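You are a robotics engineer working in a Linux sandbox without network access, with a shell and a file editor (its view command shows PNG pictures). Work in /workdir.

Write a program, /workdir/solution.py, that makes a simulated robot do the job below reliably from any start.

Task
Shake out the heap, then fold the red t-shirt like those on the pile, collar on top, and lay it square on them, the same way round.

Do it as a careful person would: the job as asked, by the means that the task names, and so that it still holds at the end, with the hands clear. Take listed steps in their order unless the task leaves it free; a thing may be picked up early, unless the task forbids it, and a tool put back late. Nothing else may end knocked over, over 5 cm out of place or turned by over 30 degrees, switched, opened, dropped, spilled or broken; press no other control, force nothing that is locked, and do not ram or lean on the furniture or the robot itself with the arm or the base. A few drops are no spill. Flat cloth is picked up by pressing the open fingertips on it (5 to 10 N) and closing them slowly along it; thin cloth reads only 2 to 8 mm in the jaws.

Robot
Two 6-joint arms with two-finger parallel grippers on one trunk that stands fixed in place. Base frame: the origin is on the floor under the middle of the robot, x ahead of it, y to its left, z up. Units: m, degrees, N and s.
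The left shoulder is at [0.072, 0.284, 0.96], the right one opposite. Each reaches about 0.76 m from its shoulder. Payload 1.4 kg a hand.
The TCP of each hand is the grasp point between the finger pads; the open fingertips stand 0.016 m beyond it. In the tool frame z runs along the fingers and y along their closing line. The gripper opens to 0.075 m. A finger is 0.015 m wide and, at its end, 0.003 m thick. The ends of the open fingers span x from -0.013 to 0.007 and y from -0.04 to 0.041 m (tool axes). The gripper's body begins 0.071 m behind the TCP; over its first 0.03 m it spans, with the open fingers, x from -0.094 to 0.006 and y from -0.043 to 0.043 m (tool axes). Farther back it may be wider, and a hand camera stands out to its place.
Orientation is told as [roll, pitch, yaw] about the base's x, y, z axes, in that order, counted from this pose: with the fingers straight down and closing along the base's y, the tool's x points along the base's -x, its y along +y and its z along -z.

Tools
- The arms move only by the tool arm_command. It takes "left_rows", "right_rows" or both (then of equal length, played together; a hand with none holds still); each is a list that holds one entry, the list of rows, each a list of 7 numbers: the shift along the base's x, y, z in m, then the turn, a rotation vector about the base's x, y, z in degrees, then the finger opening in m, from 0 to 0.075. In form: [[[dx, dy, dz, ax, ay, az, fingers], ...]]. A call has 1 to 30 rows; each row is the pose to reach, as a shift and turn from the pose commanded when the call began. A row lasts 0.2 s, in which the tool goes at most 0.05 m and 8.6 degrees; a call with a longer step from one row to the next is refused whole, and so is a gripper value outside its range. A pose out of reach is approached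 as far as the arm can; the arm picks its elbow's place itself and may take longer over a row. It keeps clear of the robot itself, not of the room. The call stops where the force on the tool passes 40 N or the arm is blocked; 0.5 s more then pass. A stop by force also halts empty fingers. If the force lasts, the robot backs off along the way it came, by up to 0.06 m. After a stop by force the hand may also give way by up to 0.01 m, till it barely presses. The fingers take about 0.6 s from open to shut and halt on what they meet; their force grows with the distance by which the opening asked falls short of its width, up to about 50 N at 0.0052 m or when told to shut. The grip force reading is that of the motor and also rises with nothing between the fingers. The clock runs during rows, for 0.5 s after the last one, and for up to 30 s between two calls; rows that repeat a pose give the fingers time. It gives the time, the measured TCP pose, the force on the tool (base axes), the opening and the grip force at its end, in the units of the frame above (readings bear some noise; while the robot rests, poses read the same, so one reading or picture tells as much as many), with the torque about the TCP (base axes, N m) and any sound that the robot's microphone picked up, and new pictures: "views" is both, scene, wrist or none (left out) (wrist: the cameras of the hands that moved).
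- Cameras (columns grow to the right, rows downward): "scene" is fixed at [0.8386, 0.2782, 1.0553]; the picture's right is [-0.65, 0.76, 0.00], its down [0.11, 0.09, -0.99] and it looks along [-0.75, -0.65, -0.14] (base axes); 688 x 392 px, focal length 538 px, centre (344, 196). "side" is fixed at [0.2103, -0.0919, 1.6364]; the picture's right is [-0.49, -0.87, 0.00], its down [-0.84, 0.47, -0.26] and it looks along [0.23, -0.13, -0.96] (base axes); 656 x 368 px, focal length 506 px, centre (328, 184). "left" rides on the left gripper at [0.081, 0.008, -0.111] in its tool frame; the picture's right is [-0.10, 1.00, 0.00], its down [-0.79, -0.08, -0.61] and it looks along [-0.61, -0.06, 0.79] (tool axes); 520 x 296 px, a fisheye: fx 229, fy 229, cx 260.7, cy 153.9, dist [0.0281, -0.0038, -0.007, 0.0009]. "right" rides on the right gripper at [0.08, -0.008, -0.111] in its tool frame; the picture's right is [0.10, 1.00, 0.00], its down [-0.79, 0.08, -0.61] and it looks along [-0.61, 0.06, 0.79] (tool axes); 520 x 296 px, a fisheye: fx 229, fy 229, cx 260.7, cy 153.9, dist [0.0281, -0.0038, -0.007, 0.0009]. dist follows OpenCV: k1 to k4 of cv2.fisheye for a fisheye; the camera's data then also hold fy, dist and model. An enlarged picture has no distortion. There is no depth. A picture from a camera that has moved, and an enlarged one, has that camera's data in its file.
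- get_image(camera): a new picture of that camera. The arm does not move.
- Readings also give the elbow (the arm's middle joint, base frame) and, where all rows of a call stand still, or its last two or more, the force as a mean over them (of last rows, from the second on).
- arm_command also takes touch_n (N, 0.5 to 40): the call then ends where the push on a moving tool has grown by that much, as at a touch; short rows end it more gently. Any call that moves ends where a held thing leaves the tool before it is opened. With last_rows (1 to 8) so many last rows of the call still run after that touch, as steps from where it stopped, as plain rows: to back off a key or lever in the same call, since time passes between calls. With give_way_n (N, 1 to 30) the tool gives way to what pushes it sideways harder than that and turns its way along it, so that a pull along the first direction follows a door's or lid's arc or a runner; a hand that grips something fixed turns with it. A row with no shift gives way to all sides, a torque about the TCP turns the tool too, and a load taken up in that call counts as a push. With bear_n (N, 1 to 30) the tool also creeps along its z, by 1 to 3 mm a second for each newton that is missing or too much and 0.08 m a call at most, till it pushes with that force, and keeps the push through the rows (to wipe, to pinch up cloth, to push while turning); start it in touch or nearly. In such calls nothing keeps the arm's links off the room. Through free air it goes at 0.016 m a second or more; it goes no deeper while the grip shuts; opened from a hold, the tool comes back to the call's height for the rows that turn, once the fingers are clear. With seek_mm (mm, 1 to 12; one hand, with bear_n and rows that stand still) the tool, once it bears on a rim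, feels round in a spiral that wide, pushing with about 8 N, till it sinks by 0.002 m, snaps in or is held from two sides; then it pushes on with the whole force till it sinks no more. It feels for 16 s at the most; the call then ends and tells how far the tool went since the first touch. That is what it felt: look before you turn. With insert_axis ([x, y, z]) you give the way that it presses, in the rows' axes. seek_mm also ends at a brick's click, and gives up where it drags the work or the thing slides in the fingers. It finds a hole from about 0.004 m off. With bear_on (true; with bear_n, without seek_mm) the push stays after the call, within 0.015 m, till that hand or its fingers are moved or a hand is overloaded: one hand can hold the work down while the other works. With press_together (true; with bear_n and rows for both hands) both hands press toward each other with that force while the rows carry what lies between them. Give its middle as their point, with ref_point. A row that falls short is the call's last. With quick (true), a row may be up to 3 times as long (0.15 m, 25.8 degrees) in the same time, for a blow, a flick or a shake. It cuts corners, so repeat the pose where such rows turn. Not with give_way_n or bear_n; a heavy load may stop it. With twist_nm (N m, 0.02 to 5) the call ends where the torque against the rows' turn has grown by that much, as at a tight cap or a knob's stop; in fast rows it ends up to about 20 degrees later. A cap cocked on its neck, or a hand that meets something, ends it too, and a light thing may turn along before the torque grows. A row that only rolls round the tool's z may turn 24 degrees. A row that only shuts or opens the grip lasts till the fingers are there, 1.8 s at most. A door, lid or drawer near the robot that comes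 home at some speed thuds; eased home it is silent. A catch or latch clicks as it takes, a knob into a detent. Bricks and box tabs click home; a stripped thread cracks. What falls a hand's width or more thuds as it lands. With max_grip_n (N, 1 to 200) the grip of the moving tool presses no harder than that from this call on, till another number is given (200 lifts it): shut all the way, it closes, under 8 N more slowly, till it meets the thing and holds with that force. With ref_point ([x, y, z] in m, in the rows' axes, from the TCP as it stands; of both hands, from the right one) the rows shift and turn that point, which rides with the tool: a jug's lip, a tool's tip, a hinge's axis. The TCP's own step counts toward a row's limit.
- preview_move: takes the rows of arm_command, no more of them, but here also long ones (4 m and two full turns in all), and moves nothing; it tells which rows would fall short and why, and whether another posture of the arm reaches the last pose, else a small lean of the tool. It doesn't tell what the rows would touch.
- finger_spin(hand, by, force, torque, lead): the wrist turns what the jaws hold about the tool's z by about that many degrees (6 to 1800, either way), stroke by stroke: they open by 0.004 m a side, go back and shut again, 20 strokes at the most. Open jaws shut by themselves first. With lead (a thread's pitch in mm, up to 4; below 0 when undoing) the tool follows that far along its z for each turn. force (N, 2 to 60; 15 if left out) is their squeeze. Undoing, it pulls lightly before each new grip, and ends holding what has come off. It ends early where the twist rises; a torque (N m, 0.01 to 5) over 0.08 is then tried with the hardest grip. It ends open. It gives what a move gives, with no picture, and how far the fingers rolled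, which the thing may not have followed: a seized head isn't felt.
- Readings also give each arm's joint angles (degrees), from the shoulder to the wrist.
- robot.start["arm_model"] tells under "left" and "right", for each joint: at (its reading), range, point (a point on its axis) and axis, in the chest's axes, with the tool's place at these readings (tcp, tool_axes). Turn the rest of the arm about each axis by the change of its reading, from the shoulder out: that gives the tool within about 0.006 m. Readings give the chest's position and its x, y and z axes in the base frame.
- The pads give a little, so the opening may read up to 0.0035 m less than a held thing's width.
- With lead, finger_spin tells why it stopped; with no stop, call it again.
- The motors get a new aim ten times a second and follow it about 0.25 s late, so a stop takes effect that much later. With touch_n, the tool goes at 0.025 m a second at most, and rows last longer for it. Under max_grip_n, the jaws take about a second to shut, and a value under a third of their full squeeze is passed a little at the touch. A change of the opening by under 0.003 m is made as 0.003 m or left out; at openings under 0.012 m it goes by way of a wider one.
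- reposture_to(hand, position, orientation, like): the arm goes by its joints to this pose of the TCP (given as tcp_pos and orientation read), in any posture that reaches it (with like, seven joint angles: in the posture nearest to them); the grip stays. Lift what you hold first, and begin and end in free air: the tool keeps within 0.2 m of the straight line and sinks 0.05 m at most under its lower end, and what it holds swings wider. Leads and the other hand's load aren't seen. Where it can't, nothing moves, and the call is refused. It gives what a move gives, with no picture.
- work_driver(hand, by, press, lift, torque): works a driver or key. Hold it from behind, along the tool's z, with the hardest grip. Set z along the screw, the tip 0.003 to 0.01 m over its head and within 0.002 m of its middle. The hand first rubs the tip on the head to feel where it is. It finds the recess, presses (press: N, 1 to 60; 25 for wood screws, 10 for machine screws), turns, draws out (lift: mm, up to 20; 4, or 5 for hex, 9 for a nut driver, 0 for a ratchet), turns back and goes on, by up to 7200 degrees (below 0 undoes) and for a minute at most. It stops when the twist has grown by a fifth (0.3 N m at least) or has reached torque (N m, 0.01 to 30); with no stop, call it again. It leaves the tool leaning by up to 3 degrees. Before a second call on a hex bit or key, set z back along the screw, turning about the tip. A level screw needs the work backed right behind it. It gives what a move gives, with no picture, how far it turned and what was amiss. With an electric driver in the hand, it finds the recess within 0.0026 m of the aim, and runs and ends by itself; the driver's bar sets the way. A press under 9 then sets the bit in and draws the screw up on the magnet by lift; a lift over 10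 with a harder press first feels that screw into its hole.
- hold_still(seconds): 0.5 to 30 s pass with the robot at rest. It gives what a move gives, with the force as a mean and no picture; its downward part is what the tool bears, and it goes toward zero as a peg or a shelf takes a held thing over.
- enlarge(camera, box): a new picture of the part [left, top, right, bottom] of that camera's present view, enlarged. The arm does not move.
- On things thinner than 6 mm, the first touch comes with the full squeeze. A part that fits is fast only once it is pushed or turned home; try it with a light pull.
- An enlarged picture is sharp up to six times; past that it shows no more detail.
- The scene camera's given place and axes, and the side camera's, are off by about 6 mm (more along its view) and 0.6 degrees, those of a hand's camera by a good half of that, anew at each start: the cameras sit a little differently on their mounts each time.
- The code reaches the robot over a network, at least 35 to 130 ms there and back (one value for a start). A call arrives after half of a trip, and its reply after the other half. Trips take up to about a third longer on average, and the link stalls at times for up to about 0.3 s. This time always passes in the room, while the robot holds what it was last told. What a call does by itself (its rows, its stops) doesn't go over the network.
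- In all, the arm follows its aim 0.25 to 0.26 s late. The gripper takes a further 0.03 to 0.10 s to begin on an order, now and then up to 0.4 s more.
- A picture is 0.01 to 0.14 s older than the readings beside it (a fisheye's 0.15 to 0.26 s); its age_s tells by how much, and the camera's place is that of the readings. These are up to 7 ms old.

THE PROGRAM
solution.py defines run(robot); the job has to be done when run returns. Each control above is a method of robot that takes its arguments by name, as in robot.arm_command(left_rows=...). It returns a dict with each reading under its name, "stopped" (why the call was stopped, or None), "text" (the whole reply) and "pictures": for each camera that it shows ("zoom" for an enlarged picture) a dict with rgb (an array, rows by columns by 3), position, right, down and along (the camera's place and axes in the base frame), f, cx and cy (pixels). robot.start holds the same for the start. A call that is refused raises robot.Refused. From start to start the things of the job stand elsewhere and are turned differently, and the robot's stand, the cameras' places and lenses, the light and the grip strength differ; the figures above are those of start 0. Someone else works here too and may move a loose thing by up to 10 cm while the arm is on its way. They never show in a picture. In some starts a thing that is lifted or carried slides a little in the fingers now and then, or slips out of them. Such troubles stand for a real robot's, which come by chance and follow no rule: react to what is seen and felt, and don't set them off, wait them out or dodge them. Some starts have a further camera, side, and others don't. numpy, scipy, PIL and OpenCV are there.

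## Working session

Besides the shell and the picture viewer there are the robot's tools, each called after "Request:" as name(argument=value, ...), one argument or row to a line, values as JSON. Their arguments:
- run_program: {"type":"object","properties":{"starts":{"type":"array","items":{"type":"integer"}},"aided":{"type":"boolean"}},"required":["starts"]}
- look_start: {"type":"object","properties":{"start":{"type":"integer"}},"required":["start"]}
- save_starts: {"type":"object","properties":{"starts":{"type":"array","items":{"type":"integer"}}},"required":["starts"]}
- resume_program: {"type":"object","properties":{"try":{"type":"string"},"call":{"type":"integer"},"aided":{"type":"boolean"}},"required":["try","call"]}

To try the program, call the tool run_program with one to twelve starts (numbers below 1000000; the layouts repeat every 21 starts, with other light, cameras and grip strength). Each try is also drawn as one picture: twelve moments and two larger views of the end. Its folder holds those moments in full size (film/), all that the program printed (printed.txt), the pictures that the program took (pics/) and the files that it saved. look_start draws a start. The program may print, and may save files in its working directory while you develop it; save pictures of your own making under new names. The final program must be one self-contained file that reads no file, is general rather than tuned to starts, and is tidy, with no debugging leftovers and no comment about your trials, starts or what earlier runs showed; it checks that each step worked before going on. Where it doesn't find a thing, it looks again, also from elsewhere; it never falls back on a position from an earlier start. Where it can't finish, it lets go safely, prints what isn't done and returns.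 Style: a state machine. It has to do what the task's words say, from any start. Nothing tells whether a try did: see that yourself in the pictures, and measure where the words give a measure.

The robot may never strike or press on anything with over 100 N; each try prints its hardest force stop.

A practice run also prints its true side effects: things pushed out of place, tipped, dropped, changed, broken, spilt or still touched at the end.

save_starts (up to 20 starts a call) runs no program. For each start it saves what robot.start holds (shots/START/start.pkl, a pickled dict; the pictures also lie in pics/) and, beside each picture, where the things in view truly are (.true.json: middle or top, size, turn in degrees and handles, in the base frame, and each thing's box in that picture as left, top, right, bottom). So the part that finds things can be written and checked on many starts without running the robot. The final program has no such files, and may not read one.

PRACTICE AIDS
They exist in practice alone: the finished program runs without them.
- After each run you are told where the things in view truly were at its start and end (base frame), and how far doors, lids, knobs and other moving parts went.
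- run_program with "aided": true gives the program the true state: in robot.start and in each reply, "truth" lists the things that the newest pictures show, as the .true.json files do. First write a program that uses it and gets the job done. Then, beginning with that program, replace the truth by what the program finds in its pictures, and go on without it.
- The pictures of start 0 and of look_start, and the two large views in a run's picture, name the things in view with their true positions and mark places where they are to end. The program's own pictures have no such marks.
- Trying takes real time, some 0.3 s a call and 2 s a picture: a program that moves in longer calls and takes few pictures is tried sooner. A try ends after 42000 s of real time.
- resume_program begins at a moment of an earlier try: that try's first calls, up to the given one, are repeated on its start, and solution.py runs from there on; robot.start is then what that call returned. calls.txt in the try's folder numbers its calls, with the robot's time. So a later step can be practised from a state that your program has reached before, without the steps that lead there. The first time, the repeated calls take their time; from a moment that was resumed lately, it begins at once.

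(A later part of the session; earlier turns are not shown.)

```bash
cd /workdir && cat src/p3_cam.py src/dev.py; cat /tmp/h37.py /tmp/h38.py /tmp/r3.py
```

```text
# ----------------------------------------------------------------- cameras

# Typical patterns of the joints' errors (degrees): they turn a hand much and shift it little.
ERROR_PATTERNS = np.vstack([[[-0.46, 1.43, -1.5, 2.4, 0.1, 0], [0.4, 0.1, 0, 0, 1.2, 0], [0, 0, 0, 0, 0, 2.3]], 0.4 * np.eye(6)])


class View:
    """A picture with its camera, which may be turned about the fingertips and shifted to correct it."""

    def __init__(self, picture, hand, reply):
        self.picture, self.rgb, self.hand, self.reply = picture, picture['rgb'], hand, reply
        self.pivot, self.joints = read_pose(reply, hand)[0], np.delete(reply[hand + '_joint angles'], 2)
        self.clear = clear_of_hand(picture, reply[hand + '_gripper_width'])
        self.correct(np.zeros(3))

    def correct(self, turn, shift=0.):
        c, R = self.picture, from_rotvec(turn)
        self.turn, self.shift = turn, shift
        self.position = self.pivot + R @ (c['position'] - self.pivot) + shift
        self.axes = R @ np.array([c['right'], c['down'], c['along']]).T
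        return self

    def _distort(self, angle):
        k, a = self.picture['dist'], angle * angle
        return 1 + a * (k[0] + a * (k[1] + a * (k[2] + a * k[3])))

    def project(self, points):
        c = self.picture
        x, y, z = np.moveaxis((np.asarray(points, float) - self.position) @ self.axes, -1, 0)
        if 'dist' in c:
            r = np.hypot(x, y) + 1e-12
            angle = np.arctan2(r, z)
            scale = angle * self._distort(np.minimum(angle, 1.4)) / r
        else:
            scale = 1 / np.maximum(z, 1e-6)
        return np.stack([c['cx'] + c['f'] * scale * x, c['cy'] + c.get('fy', c['f']) * scale * y], -1)

    def rays(self, pixels):
        c = self.picture
        x = (pixels[..., 0] - c['cx']) / c['f']
        y = (pixels[..., 1] - c['cy']) / c.get('fy', c['f'])
        z = np.ones_like(x)
        if 'dist' in c:
            angle = r = np.hypot(x, y) + 1e-12
            for _ in range(6):
                angle = r / self._distort(angle)
            z = r / np.tan(angle)
        return unit(np.stack([x, y, z], -1)) @ self.axes.T

    def on_plane(self, pixels, z):
        d = self.rays(np.asarray(pixels, float))
        return self.position + d * ((z - self.position[2]) / d[..., 2])[..., None]


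def sample(image, pixels, order=1):
    return map_coordinates(image, pixels.reshape(-1, 2).T[::-1], order=order).reshape(pixels.shape[:-1])


def clear_of_hand(picture, opening):
    """Mask of the pixels that neither the gripper nor the lens's rim covers."""
    mask = np.zeros(picture['rgb'].shape[:2], np.uint8)
    if 'dist' not in picture:
        return mask + 1
    cv2.circle(mask, (260, 154), 250, 1, -1)
    mask[:2] = mask[-2:] = 0
    for s in (-1, 1):
        finger = np.array([(-14, 108), (14, 108), (100, 215), (100, 296), (-14, 296)], float)
        finger[:, 0] = 260 + s * (finger[:, 0] + 760 * opening)
        cv2.fillPoly(mask, [finger.astype(np.int32)], 0)
    mask[212:, 130:395] = 0
    return mask


def table_colour(view):
    """The table top's colour as this camera shows it."""
    pixels = view.project(at_height(np.mgrid[0.42:0.8:0.02, -0.9:0.28:0.02].reshape(2, -1).T, TABLE_Z))
    pixels = pixels[sample(view.clear, pixels, 0) > 0].astype(int)
    colours = view.rgb[pixels[:, 1], pixels[:, 0]].astype(float)
    return np.median(colours[colours[:, 2] >= np.median(colours[:, 2])], 0) if len(colours) > 30 else None


class TableEdges:
    """The table's near edge (0) and left edge (1) as one hand-camera view shows them."""

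    INWARD = np.array([[1., 0, 0], [0, -1, 0]])

    def __init__(self, view, white):
        self.view = view
        rgb = cv2.GaussianBlur(view.rgb.astype(np.float32), (0, 0), 0.9) / white
        light = rgb.mean(2)
        likeness = light - 1.5 * (rgb.max(2) - rgb.min(2))
        self.likeness = np.minimum(likeness / np.percentile(likeness[view.clear > 0], 85), 1.2)
        self.on_table = np.clip((self.likeness - 0.5) / 0.15, 0, 1) * view.clear
        self.rays = [np.zeros((0, 3))] * 2

    def _line(self, edge, offset, span, slope, count):
        """Pixels along an edge and the pixel directions that lead onto the table."""
        along = np.linspace(*span, count)
        across = np.asarray(offset)[..., None] + np.asarray(slope)[..., None] * (along - np.mean(span))
        along = np.broadcast_to(along, across.shape)
        points = at_height(np.stack([along, across] if edge else [across, along], -1), TABLE_Z)
        pixels = self.view.project(points)
        normal = unit(np.gradient(pixels, axis=-2))[..., ::-1] * [1, -1]
        inward = self.view.project(points + 0.003 * self.INWARD[edge]) - pixels
        return pixels, normal * np.sign((normal * inward).sum(-1, keepdims=True))

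    def search(self, edge, limits, span, most_slope):
        """Find the edge among the lines within these limits; returns its offset, or None."""
        offset, slope = np.meshgrid(np.arange(*limits, 0.003), np.arange(-most_slope, most_slope, 0.008))
        pixels, inward = self._line(edge, offset, span, slope, 50)
        inner, outer = pixels + 2.5 * inward, pixels - 2.5 * inward
        step = np.clip(sample(self.likeness, inner) - sample(self.likeness, outer), 0, 0.25)
        weight = sample(self.on_table, inner) * sample(self.on_table, pixels + 10 * inward)
        strength = (step * weight * sample(self.view.clear, outer, 0)).mean(-1)
        best = np.unravel_index(strength.argmax(), strength.shape)
        if strength[best] > 0.035:
            self._trace(edge, *self._line(edge, offset[best], span, slope[best], 100))
            return offset[best]

    def _trace(self, edge, pixels, inward):
        """Keep the rays through the steepest steps close to a line."""
        s = np.arange(-4.5, 4.51, 0.5)
        across = pixels[:, None] + s[:, None] * inward[:, None]
        profile = sample(self.likeness, across)
        step = profile[:, 4:] - profile[:, :-4]
        rows, best = np.arange(len(step)), step.argmax(1).clip(1, step.shape[1] - 2)
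        a, b, c = (step[rows, best + i] for i in (-1, 0, 1))
        found = pixels + (s[2:-2][best] + 0.25 * (a - c) / np.minimum(a - 2 * b + c, -1e-6))[:, None] * inward
        good = (b > 0.06) & (b >= a) & (b >= c) & (sample(self.view.clear, across, 0).min(1) > 0)
        self.rays[edge] = self.view.rays(found[good & (sample(self.on_table, across[:, -1]) > 0.5)]) @ self.view.axes

    def misfit(self, corner):
        """How far, in pixels, the traced edges lie off those through the table's corner.

        From in front of the table, the lower edge of its top may have been traced instead of the upper one.
        """
        def off(edge, z):
            normal = unit(np.cross(at_height(corner, z) - self.view.position, np.cross(self.INWARD[edge], UP)))
            return self.rays[edge] @ self.view.axes.T @ normal * self.view.picture['f']

        upper, lower = off(0, TABLE_Z), off(0, TABLE_Z - TABLE_THICKNESS * (self.view.position[0] < corner[0]))
        return np.r_[np.where(abs(upper) < abs(lower), upper, lower), off(1, TABLE_Z)]


def robust_fit(misfits, priors, start):
    """Least squares that lets go of outliers among the misfits (pixels)."""
    x = np.array(start, float)
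    for scale in (4., 0.7):
        def errors(y):
            m = misfits(y)
            return np.r_[0.5 * np.sign(m) * np.sqrt(np.log1p((m / scale) ** 2)), priors(y)]
        x = least_squares(errors, x, max_nfev=30).x
    misfits(x)
    return x


class Eyes:
    """Takes hand-camera pictures and corrects their cameras by the table's edges."""

    def __init__(self, robot):
        self.robot = robot
        self.joint_errors = {h: np.zeros(6) for h in HANDS}
        self.weights = np.zeros(2 * len(ERROR_PATTERNS))
        self.white, self.corner, self.seen = {}, None, []

    def view(self, reply, hand):
        view = View(reply['pictures'][hand], hand, reply)
        return view.correct(*misplacement(hand, view.joints, self.joint_errors[hand]))

    def calibrate(self, reply):
        """Add this reply's pictures to those that fix the table's near left corner and the joints' errors."""
        for hand in HANDS:
            if hand in reply['pictures']:
                view = self.view(reply, hand)
                white = self.white.get(hand, table_colour(view))
                if white is not None:
                    self.white[hand] = white
                    self.seen.append(TableEdges(view, white))
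                    self._find_edges(self.seen[-1], 0.05)
        if self.corner is None:
            return False

        first_own = 2 + len(self.weights)

        def misfits(x):
            self.weights = x[2:first_own]
            self.joint_errors.update(zip(HANDS, self.weights.reshape(2, -1) @ ERROR_PATTERNS))
            for edges, own in zip(self.seen, x[first_own:].reshape(-1, 6)):
                view = edges.view
                turn, shift = misplacement(view.hand, view.joints, self.joint_errors[view.hand])
                view.correct(turn + 0.5 * own[:3], shift + 0.0025 * own[3:])
            return np.concatenate([edges.misfit(self.corner + x[:2] / 1000) for edges in self.seen])

        x = robust_fit(misfits, lambda x: x[2:], np.r_[0, 0, self.weights, np.zeros(6 * len(self.seen))])
        self.corner = self.corner + x[:2] / 1000
        return True

    def _find_edges(self, edges, doubt):
        y = edges.view.position[1]
        half = 1.6 * (edges.view.position[2] - TABLE_Z)
        span = max(y - half, -0.95), min(y + half, 0.28)
        if self.corner is None:
            near = edges.search(0, (0.12, 0.55), span, 0.16)
            left = near and edges.search(1, (0.15, 0.6), (near + 0.04, near + 0.45), 0.16)
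            self.corner = np.array([near, left]) if left else None
        else:
            near, left = self.corner
            doubt_left = doubt * (1 + 2 * abs(left - y))
            edges.search(0, (near - doubt, near + doubt), span, 3 * doubt)
            edges.search(1, (left - doubt_left, left + doubt_left), (near + 0.02, near + min(half, 0.55)), 3 * doubt)

    def survey(self, reply, hand):
        """A view from afar, set right by the table's edges in it."""
        view = self.view(reply, hand)
        edges, turn, shift = TableEdges(view, self.white[hand]), view.turn, view.shift
        self._find_edges(edges, 0.03)

        def misfits(x):
            view.correct(turn + x[:3], shift + x[3:] / 1000)
            return edges.misfit(self.corner)

        robust_fit(misfits, lambda x: x / [0.8, 0.8, 0.8, 3, 3, 3], np.zeros(6))
        return view

    def enlarged(self, view, points):
        """A sharper picture of these points from the camera that took the view."""
        pixels = view.project(points)
        size = view.rgb.shape[1::-1]
        low = np.clip(pixels.min(0), 0, np.subtract(size, 24))
        high = np.clip(pixels.max(0), low + 24, size)
        picture = self.robot.enlarge(camera=view.hand, box=[int(v) for v in (*low, *high)])['pictures']['zoom']
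        return View(picture, view.hand, view.reply).correct(view.turn, view.shift)

    def top(self, view, z, box=None, cell=0.002):
        near, left = self.corner
        return TopView(view, self.white[view.hand], z, box or (near - 0.08, near + 0.78, left - 1.38, left + 0.04), cell)


class TopView:
    """A picture redrawn as a map of the plane at height z: rows run along x, columns along y."""

    def __init__(self, view, white, z, box, cell):
        self.view, self.z, self.cell, self.origin = view, z, cell, np.array([box[0], box[2]])
        self.points = np.moveaxis(np.mgrid[box[0]:box[1]:cell, box[2]:box[3]:cell], 0, -1)
        pixels = view.project(at_height(self.points, z)).astype(np.float32)
        self.rgb = (cv2.remap(view.rgb, pixels, None, cv2.INTER_CUBIC) + 3.) / (white + 3)
        self.clear = cv2.remap(view.clear, pixels, None, cv2.INTER_NEAREST) > 0
        r, g, b = np.moveaxis(np.log(cv2.GaussianBlur(self.rgb, (0, 0), 1.)), -1, 0)
        self.hue, self.chroma = np.degrees(np.arctan2(g - b, r - g)), np.hypot(g - b, r - g)

    def coloured(self, hues, chroma):
        mask = (self.hue > hues[0]) & (self.hue < hues[1]) & (self.chroma > chroma) & (self.rgb.max(2) > 0.15)
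        return cv2.morphologyEx((mask & self.clear).astype(np.uint8), cv2.MORPH_OPEN, np.ones((3, 3), np.uint8))

    def outline(self, mask):
        """The outline of the largest patch, as points on the table, and its area."""
        contours = cv2.findContours(mask, cv2.RETR_EXTERNAL, cv2.CHAIN_APPROX_NONE)[0]
        if not contours:
            return np.zeros((0, 2)), 0.
        contour = max(contours, key=cv2.contourArea)
        return self.origin + contour[:, 0, ::-1] * self.cell, cv2.contourArea(contour) * self.cell ** 2

    def in_sight(self, points):
        """Which of the points lie well within what the camera sees."""
        return self.value(cv2.erode(self.clear.astype(np.uint8), np.ones((5, 5))), points, 0) > 0

    def value(self, image, points, order=1):
        return sample(image, ((points - self.origin) / self.cell)[..., ::-1], order)
import sys,time,pickle,re,os
sys.path.insert(0,'/workdir/src')
import numpy as np, cv2
np.set_printoptions(precision=3,suppress=True,linewidth=200)
def log(*a):
    with open('log.txt','a') as f: f.write(' '.join(map(str,a))+'\n')
def start_no(): return int(re.search(r'start(\d+)',os.getcwd()).group(1))
class Rec:
    """Dev wrapper: logs and keeps every reply."""
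    def __init__(s,robot):
        s._r=robot; s.start=robot.start; s.Refused=robot.Refused; s.n=0; s.T={}; s.job=None; s.peeking=False; s.dump('start',{},robot.start)
    def dump(s,name,kw,r):
        for t in r.get('truth',[]): s.T[t['name']]=t
        with open('rec.pkl','ab') as f: pickle.dump((s.n,name,kw,r),f)
    def __getattr__(s,name):
        def call(**kw):
            if name=='arm_command' and s.peeking: kw['views']='both'
            t=time.time(); r=getattr(s._r,name)(**kw); s.n+=1; s.dump(name,kw,r)
            if name=='arm_command':
                extra=[l for l in r['text'].split('\n') if l and not l.startswith(('t:','left_','right_','chest','left joint','right joint'))]
                o=f"#{s.n} t{r['t']:.1f} {time.time()-t:.0f}s"
                for h in('left','right'):
                    if h+'_rows' in kw: o+=f" | {h[0]} {np.array(r[h+'_tcp_pos'])} F{np.array(r[h+'_force']).round().astype(int)} w{r[h+'_gripper_width']*1000:.1f} g{r[h+'_grip_force']:.0f}"
                log(o,r['stopped'] or '',*extra)
                for t in r.get('truth',[]):
                    if not kw.get('views'): break
                    if t['name'].startswith('red'): log('     truth red',t.get('centre'),t.get('own_corners'),t.get('neck'),t.get('lies_open'),t.get('top_z'))
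                    else: log('     truth',t['name'][:13],t.get('centre'),t.get('yaw'),t.get('tilt'))
            return r
        return call
def load(run):
    o=[]
    with open(f'/workdir/runs/{run}/rec.pkl','rb') as f:
        while True:
            try: o.append(pickle.load(f))
            except EOFError: return o
def picture(top): return (np.clip(top.rgb[::-1,::-1,::-1],0,1.4)*180).astype(np.uint8).copy()
def px(top,p): return (np.array(top.rgb.shape[1::-1])-1-((np.asarray(p)[...,:2]-top.origin)/top.cell)[...,::-1]).round().astype(np.int32)
def sheet(ims,cols,out='/workdir/view/a.jpg'):
    H=max(i.shape[0] for i in ims); W=max(i.shape[1] for i in ims); ims=[np.pad(i,((0,H-i.shape[0]),(0,W-i.shape[1]),(0,0))) for i in ims]
    while len(ims)%cols: ims.append(np.zeros_like(ims[0]))
    cv2.imwrite(out,np.vstack([np.hstack(ims[i:i+cols]) for i in range(0,len(ims),cols)]))
"""h37.py RUN N,N which(hang|laid|pinch|press|hover|end) cam cols"""
import sys,cv2,numpy as np,re
sys.path.insert(0,'/workdir')
from tops import *
run,which,cam,cols=sys.argv[1],sys.argv[3].split(','),sys.argv[4].split(','),int(sys.argv[5]); ims=[]; size=int(sys.argv[6]) if len(sys.argv)>6 else 300
for s in sys.argv[2].split(','):
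    R=f'{run}_start{s}'; txt=open(f'/workdir/runs/{R}/log.txt').read(); L=load(R)
    k=[int(m[1]) for m in re.finditer(r'== check_stack call (\d+)',txt)][0]
    for w in which:
      n=k-{'end':0,'laid':1,'hang':2,'pinch':3,'press':4,'hover':5}[w]; r=L[n][3]
      for c in cam:
        if c not in r['pictures']: continue
        P=r['pictures'][c]; im=P['rgb'][...,::-1].copy()
        if c in('scene','side'):
            m=(np.array(r['left_tcp_pos'])+r['right_tcp_pos'])/2-[0,0,{'hang':.11,'end':.1}.get(w,0)]-([.06,0,0] if w in('laid','end') else 0)
            d=m-P['position']; z=d@P['along']; u,v=int(P['cx']+P['f']*(d@P['right'])/z),int(P['cy']+P['f']*(d@P['down'])/z); h=int(P['f']*.17/z)
            im=np.pad(im,((400,400),(400,400),(0,0)))[400+v-h:400+v+h,400+u-h:400+u+h]; im=cv2.resize(im,(size,size),interpolation=cv2.INTER_CUBIC)
        im=np.clip(im*(200/np.percentile(im,90)),0,255).astype(np.uint8)
        cv2.putText(im,f"{s} #{n} {w}",(2,11),0,.4,(255,0,0),1); ims.append(im)
sheet(ims,cols)
"""h38.py RUN N,N which cams cols : wrist crops around the fingertips"""
import sys,cv2,numpy as np,re
sys.path.insert(0,'/workdir')
from tops import *
run,which,cam,cols=sys.argv[1],sys.argv[3].split(','),sys.argv[4].split(','),int(sys.argv[5]); ims=[]; k2=float(sys.argv[6]) if len(sys.argv)>6 else 1.2
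for s in sys.argv[2].split(','):
    R=f'{run}_start{s}'; txt=open(f'/workdir/runs/{R}/log.txt').read(); L=load(R)
    k=[int(m[1]) for m in re.finditer(r'== check_stack call (\d+)',txt)][0]
    for c in cam:
      for w in which:
        n=k-{'end':0,'laid':1,'hang':2,'pinch':3,'press':4,'hover':5}[w]; r=L[n][3]
        if c not in r['pictures']: continue
        im=r['pictures'][c]['rgb'][...,::-1][40:250,135:385]; im=cv2.resize(im,None,fx=k2,fy=k2,interpolation=cv2.INTER_CUBIC)
        im=(255*np.clip(im/np.percentile(im,97),0,1)**.75).astype(np.uint8)
        cv2.putText(im,f"{s} #{n} {w} {c}",(2,11),0,.4,(255,0,0),1); ims.append(im)
sheet(ims,cols)
"""r3.py RUN:N,... : the stack as check_stack sees it"""
import sys,os; sys.path.insert(0,'/workdir')
from tops import *
ims=[]
for spec in sys.argv[1].split(','):
    run,s=spec.split(':'); R=f'{run}_start{s}'; txt=open(f'/workdir/runs/{R}/log.txt').read().split('\n'); n=0; st=''; todo=[]; pile=None; fresh=False
    for l in txt:
        if l.startswith('#'): n=int(l[1:].split()[0])
        if l.startswith('=='): st=l.split()[1]
        if '> lay_on_pile' in l and st=='stack': a=[float(x) for x in re.findall(r'-?\d+\.?\d*',l.split('Box')[-1])]; pile=Box(*a[:3],np.array(a[3:])/2); fresh=True
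        if 'find_parcel' in l and st=='check_stack' and fresh: todo.append((n,pile)); fresh=False
    L=load(R)
    for (call,pile),(n,E,v) in zip(todo,surveys(R,[c for c,_ in todo]) if todo else ()):
        c=Cloth(E,v,PILE_TOP+.014); P=find_parcel(c.top); x,y=pile.origin
        top=E.top(v,c.top.z,(x-.16,x+.16,y-.14,y+.14),.0009); im=picture(top)
        cv2.polylines(im,[px(top,pile.corners())],True,(255,0,0),1)
        T={t['name'][:10]:t for t in L[n][3].get('truth',[])}; red=T.get('red t-shir'); o=''
        if red: cv2.circle(im,tuple(px(top,red['neck'])),3,(0,255,255),-1); o=f"true neck {pile.local(red['neck'])} top {red['top_z']}"
        z=L[n+1] if n+1<len(L) and L[n+1][1]=='enlarge' else None
        E.enlarged=(lambda v,p:View(z[3]['pictures']['zoom'],v.hand,v.reply).correct(v.turn,v.shift)) if z else lambda v,p:v
        o+=' zoom %d neckline %.1f v %.3f'%(bool(z),*neckline(E,v,pile.moved([pile.half[0]+.005,0]),PILE_TOP+.014,.05))
        if P:
            P=P.turned_to(pile.angle); cv2.polylines(im,[px(top,P.corners())],True,(0,255,0),1)
            print(s,'size',2*P.half,'off',pile.local(P.origin),'turn %.0f'%(P.angle-pile.angle),'corners %.3f'%abs(pile.local(P.corners())-pile.local(pile.corners())).max(),'out %.3f'%outside(pile.corners(),c.outline).max(),o)
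        else: print(s,'no box',o)
        cv2.putText(im,f"{s} #{n}",(2,11),0,.4,(255,0,0),1); ims.append(im)
sheet(ims,int(sys.argv[2]) if len(sys.argv)>2 else 5)
```

```bash
cd /workdir && cat ed.py src/harness.py /tmp/k1.py fake.py; ls /tmp/*.py | wc -l
```

```text
def edit(f,*pairs):
    f='/workdir/src/'+f; s=open(f).read()
    for a,b in pairs:
        if isinstance(a,tuple): i=s.index(a[0]); j=s.index(a[1],i) if a[1] else len(s); s=s[:i]+b+s[j:]
        else:
            assert a in s,(f,a); s=s.replace(a,b)
    open(f,'w').write(s)
"""Dev harness: logs states, keeps replies, can begin at a given state."""
from dev import *
import prog
from prog import *
prog.print=log
class Stop(Exception): pass
def show(x):
    if isinstance(x,Box): return f'Box({x.place} {2*x.half})'
    if isinstance(x,Frame): return f'Frame({x.place})'
    if isinstance(x,(Arms,Eyes,View,Cloth,Path,dict)) or callable(x): return '.'
    if isinstance(x,float): return '%.3f'%x
    if isinstance(x,(tuple,list)): return '('+', '.join(map(show,x))+')'
    return str(x)
def spy(name):
    f=getattr(prog,name)
    def g(*a,**k):
        if name.startswith(('find','neckline','plan')):
            r=f(*a,**k); log('   ',name,*map(show,a),'->',show(r) if not isinstance(r,Cloth) else 'area %.3f len %.3f hem %.2f'%(r.area,np.ptp(r.outline[:,0]),r.hem()[1])); return r
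        log('  >',name,*map(show,a)); return f(*a,**k)
    setattr(prog,name,g)
for n in 'find_tray find_pile find_stack find_parcel find_cloth neckline plan_slide slide_tray tow push swing_round lay_on_pile fold_hem_to_collar tuck_in'.split(): spy(n)
_lay=prog.lay_on_pile
def lay(arms,*a):
    arms.robot.peeking=arms.robot.peek
    try: return _lay(arms,*a)
    finally: arms.robot.peeking=False
prog.lay_on_pile=lay
def spy_method(name):
    f=getattr(Job,name)
    def g(s,*a,**k): log('  >>',name,*map(show,a)); return f(s,*a,**k)
    setattr(Job,name,g)
for n in 'shake_by_ends shake_by_hem move_to_middle turn_over draw_nearer'.split(): spy_method(n)
_off=Cloth.offset
def offset(s,reply,hand,point):
    r=_off(s,reply,hand,point); log('    offset',hand,point,r); return r
Cloth.offset=offset
def spy_spread(name):
    f=getattr(Spread,name)
    def g(s,*a,**k):
        r=f(s,*a,**k); log('    held',name,*map(show,a),'half_span %.3f'%s.half_span,[round(v) for v in s.rolls.values()])
        return r
    setattr(Spread,name,g)
for n in 'stretch shake lay_away fling draw_to'.split(): spy_spread(n)
_fof=Cloth.flaw_of_fold
def flaw_of_fold(s,frame,side):
    log('    widths',side,[round(float(s.extent(frame,side,u,u+.06)),3) for u in np.arange(.02,.36,.06)]); return _fof(s,frame,side)
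Cloth.flaw_of_fold=flaw_of_fold
_side=Side.take
def take(s):
    log('  > fold_side . .',show(s.shirt),s.hand,s.holds); return _side(s)
Side.take=take
_body=Cloth.body
def body(s,guess,h):
    frame,half=_body(s,guess,h); log('    body',show(frame),'half %.3f'%half,'neck',frame.local(s.neck(frame).origin),'sleeves',[float(round(s.extent(frame,k,ARMPIT-.03,LENGTH),3)) for k in(1,-1)],[s.flaw_of_side(frame,k) for k in(1,-1)] if h>.1 else ''); return frame,half
Cloth.body=body
STATES='find_table park_tray inspect_shirt fold_left fold_right fold_in_half turn_round check_turn fetch_pile stack check_stack take_off return_pile return_tray finish'.split()
def go(robot,begin=None,stop=(),cls=Job,minutes=600,peek=False):
    t0=time.time()
    rec=Rec(robot); rec.peek=peek; job=rec.job=cls(rec)
    def wrap_state(name,f):
        def g():
            log('==',name,'call',rec.n,'t %.0f'%job.arms.reply['t'],'min %.0f'%((time.time()-t0)/60))
            if name in stop or time.time()-t0>60*minutes: raise Stop
            return f()
        g.__name__=name; return g
    for n in STATES: setattr(job,n,wrap_state(n,getattr(job,n)))
    if begin:
        def find_table(): return begin(job)
        job.find_table=find_table
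    try: job.run()
    except Stop: pass
    except Exception:
        import traceback; log(traceback.format_exc()); print('CRASH')
    return job
def old_calibration(job,*specs):
    for run,n in specs: job.eyes.calibrate(load(run)[n][3])
import sys; sys.path.insert(0,'/workdir/src'); sys.path.insert(0,'/workdir')
from fake import *
f=Fake('016_start13:0'); J=Job(f); A=J.arms
Y0,A0=-.01,3; DX=0
class C:
    offset=lambda *a:np.zeros(2)
    sleeve_hold=lambda s,F,side:np.array([min(.32,.69-F.origin[0]),s.v]); v=.21
    hem_corner=lambda *a:np.array([0,.16])
    far_ends=lambda s:[]
    inward=lambda s,t:np.array([1.,0])*0
    open_end=lambda s,P:(P.moved([P.half[0],0],180),.066)
    span=lambda *a:(0,.064)
    extent=lambda *a:.095
    tip=lambda s,d,near:np.array(near)
C=C()
only=[a for a in sys.argv[1:] if '=' not in a]
for a in sys.argv[1:]:
    if '=' in a: exec(a)
def test(name,fn,pt=MIDDLE):
    if only and not any(o in name for o in only): return
    A.path().to({'left':ASIDE['left'],'right':viewpoint(pt)},by_joints=True,opening=0.).run()
    f.bad=[]; f.close=[]; f.n=0; t=f.r['t']
    try: fn(); A.path().to({'left':ASIDE['left'],'right':viewpoint(pt)},by_joints=True,opening=0.).run(); e=''
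    except Exception as x: e=repr(x)
    print(name,'t %.0f'%(f.r['t']-t),e,'bad',len(f.bad),[(b[:3],b[3].round(2),None if b[4] is None else b[4].round()) for b in f.bad[:2]],f.close)
if __name__=='__main__':
  for e in(.2,.25,.3,.35,.4):
    J.eyes.corner=np.array([e,.35]); hx=J.hem_x; print('hem_x',hx)
    S=J.shirt=Frame(hx,0,0); T=lambda *p:[np.array(q) for q in p]
    def span(v):
        def st(s,most): s.half_span=min(v,most)
        Spread.stretch=st
    span(.148)
    test(' fling',lambda:J.shake_by_hem(C,T((hx+.01,.15),(hx+.01,-.15))))
    for C.v in(.17,.215): test(' page',lambda:J.turn_over(C))
    test(' draw',lambda:J.take_hem(C,T((.385,.15),(.385,-.15))).draw_to(hx))
    span(.22)
    test(' heap',lambda:J.shake_by_ends(C,T((e+.06,-.19),(e+.135,-.35))))
    test(' sleeves',lambda:J.shake_by_ends(C,T((min(hx+.33,.66),.22),(min(hx+.33,.66),-.22))))
    span(.27); test(' diag',lambda:J.shake_by_ends(C,T((hx+.3,.22),(hx+.03,-.15))))
    for C.v in(.17,.215):
      for h in HANDS: test(' fold '+h,lambda:Side(A,C,Frame(hx,Y0,A0),h).fold())
    test(' half',lambda:fold_hem_to_collar(A,C,S,e))
    test(' swing',lambda:swing_round(A,C,Box(.54,-.02,-4,[.102,.087]),max(.275,e-.03)))
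    P=Box(max(.415,e+.075)+DX,-.22,2,[.102,.087])
    for a in(172,180,188): test(f' lay{a}',lambda:lay_on_pile(A,C,Box(max(.275,e-.03)+.2,.003,a,[.107,.085]),P))
    for h in HANDS: test(' tuck',lambda:tuck_in(A,C,S,h,(.37,.12)))
    C.tip=lambda d:P.world([-.1,.08]); J.shirt_at=P.origin; J.pile=P; test(' off',lambda:J.move_to_middle(C,True))
"""Kinematic stand-in to catch crashes and unreachable rows: python3 fake.py RUN:CALL ..."""
import sys,os,pickle,runpy,re,json,glob; sys.path.insert(0,'/workdir/src')
from dev import *
import prog; from prog import *
sys.path.insert(0,'/workdir'); from coll import arm_gap,body_gap
class Fake:
    class Refused(Exception): pass
    def __init__(s,spec):
        T={}; run,c=spec.split(':'); L=load(run); L=L[:int(c)+1] if int(c)>=0 else L; s.start={}; pics={}
        for _,_,_,r in L:
            s.start.update(r); pics.update(r.get('pictures',{}))
            for t in r.get('truth',[]): T[t['name']]=t
        pics.setdefault('zoom',pics['scene']); s.start['pictures']=pics
        s.start['truth']=list(T.values()); s.start['stopped']=None; s.start['text']=''; s.r=dict(s.start); s.t0=s.r['t']; s.p={h:read_pose(s.r,h) for h in HANDS}; s.bad=[]; s.close=[]; s.n=0
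    def arm_command(s,**kw):
        r=s.r=dict(s.r); s.n+=1; seq={h:[s.p[h]]*31 for h in HANDS}
        for h in HANDS:
            if h+'_rows' not in kw: continue
            rows=np.array(kw[h+'_rows'][0]); k=3 if kw.get('quick') else 1; prev=np.zeros(7)
            for i,w in enumerate(rows):
                assert np.linalg.norm(w[:3]-prev[:3])<=.05*k and np.linalg.norm(to_rotvec(from_rotvec(w[3:6])@from_rotvec(prev[3:6]).T))<=8.6*k,('step',h); prev=w
                p,R=s.p[h][0]+w[:3],from_rotvec(w[3:6])@s.p[h][1]
                seq[h][i]=(p,R)
                if slack(h,p,R)<0: s.bad.append((s.n,h,i,p,inverse(h,p,R)))
            s.p[h]=p,R; r[h+'_tcp_pos']=list(p); r[h+'_orientation']=list(Rotation.from_matrix(R@DOWN).as_euler('xyz',degrees=True)); r[h+'_gripper_width']=max(w[6],.004)
        ok=[i for i in range(len(rows)) if all(inverse(h,*seq[h][i]) is not None for h in HANDS)]
        if ok:
            g=min((arm_gap({h:seq[h][i] for h in HANDS}),i) for i in ok); b=min((body_gap(h,*seq[h][i]),i,h) for i in ok for h in HANDS)
            if g[0]<.055 or b[0]<.015: s.close.append(f'call {s.n} arm {g[0]:.3f}@{g[1]} body {b[0]:.3f}@{b[1]}{b[2][0]}')
        r['t']=r['t']+.2*len(rows)+.6; return r
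    def __getattr__(s,n): return lambda **kw:s.r
if __name__=='__main__':
  for spec in sys.argv[1:]:
    n=re.search(r'(\d+)(:-?\d+)?$',spec).group(1); d=f'/tmp/fake_start{n}'; os.makedirs(d,exist_ok=True); os.chdir(d); os.system('rm -f *'); f=Fake(spec)
    if os.path.exists('/tmp/patch.py'): exec(open('/tmp/patch.py').read())
    try: runpy.run_path('/workdir/solution.py')['run'](f)
    except Exception as e:
        import traceback; print(n,[l.strip()[:130] for l in traceback.format_exc().splitlines() if "File" in l or "Error" in l or 'Trouble' in l][-5:])
    print(spec,'t %.0f'%(f.r['t']-f.t0),len(f.bad),f.bad[:3],f.close)
101
```

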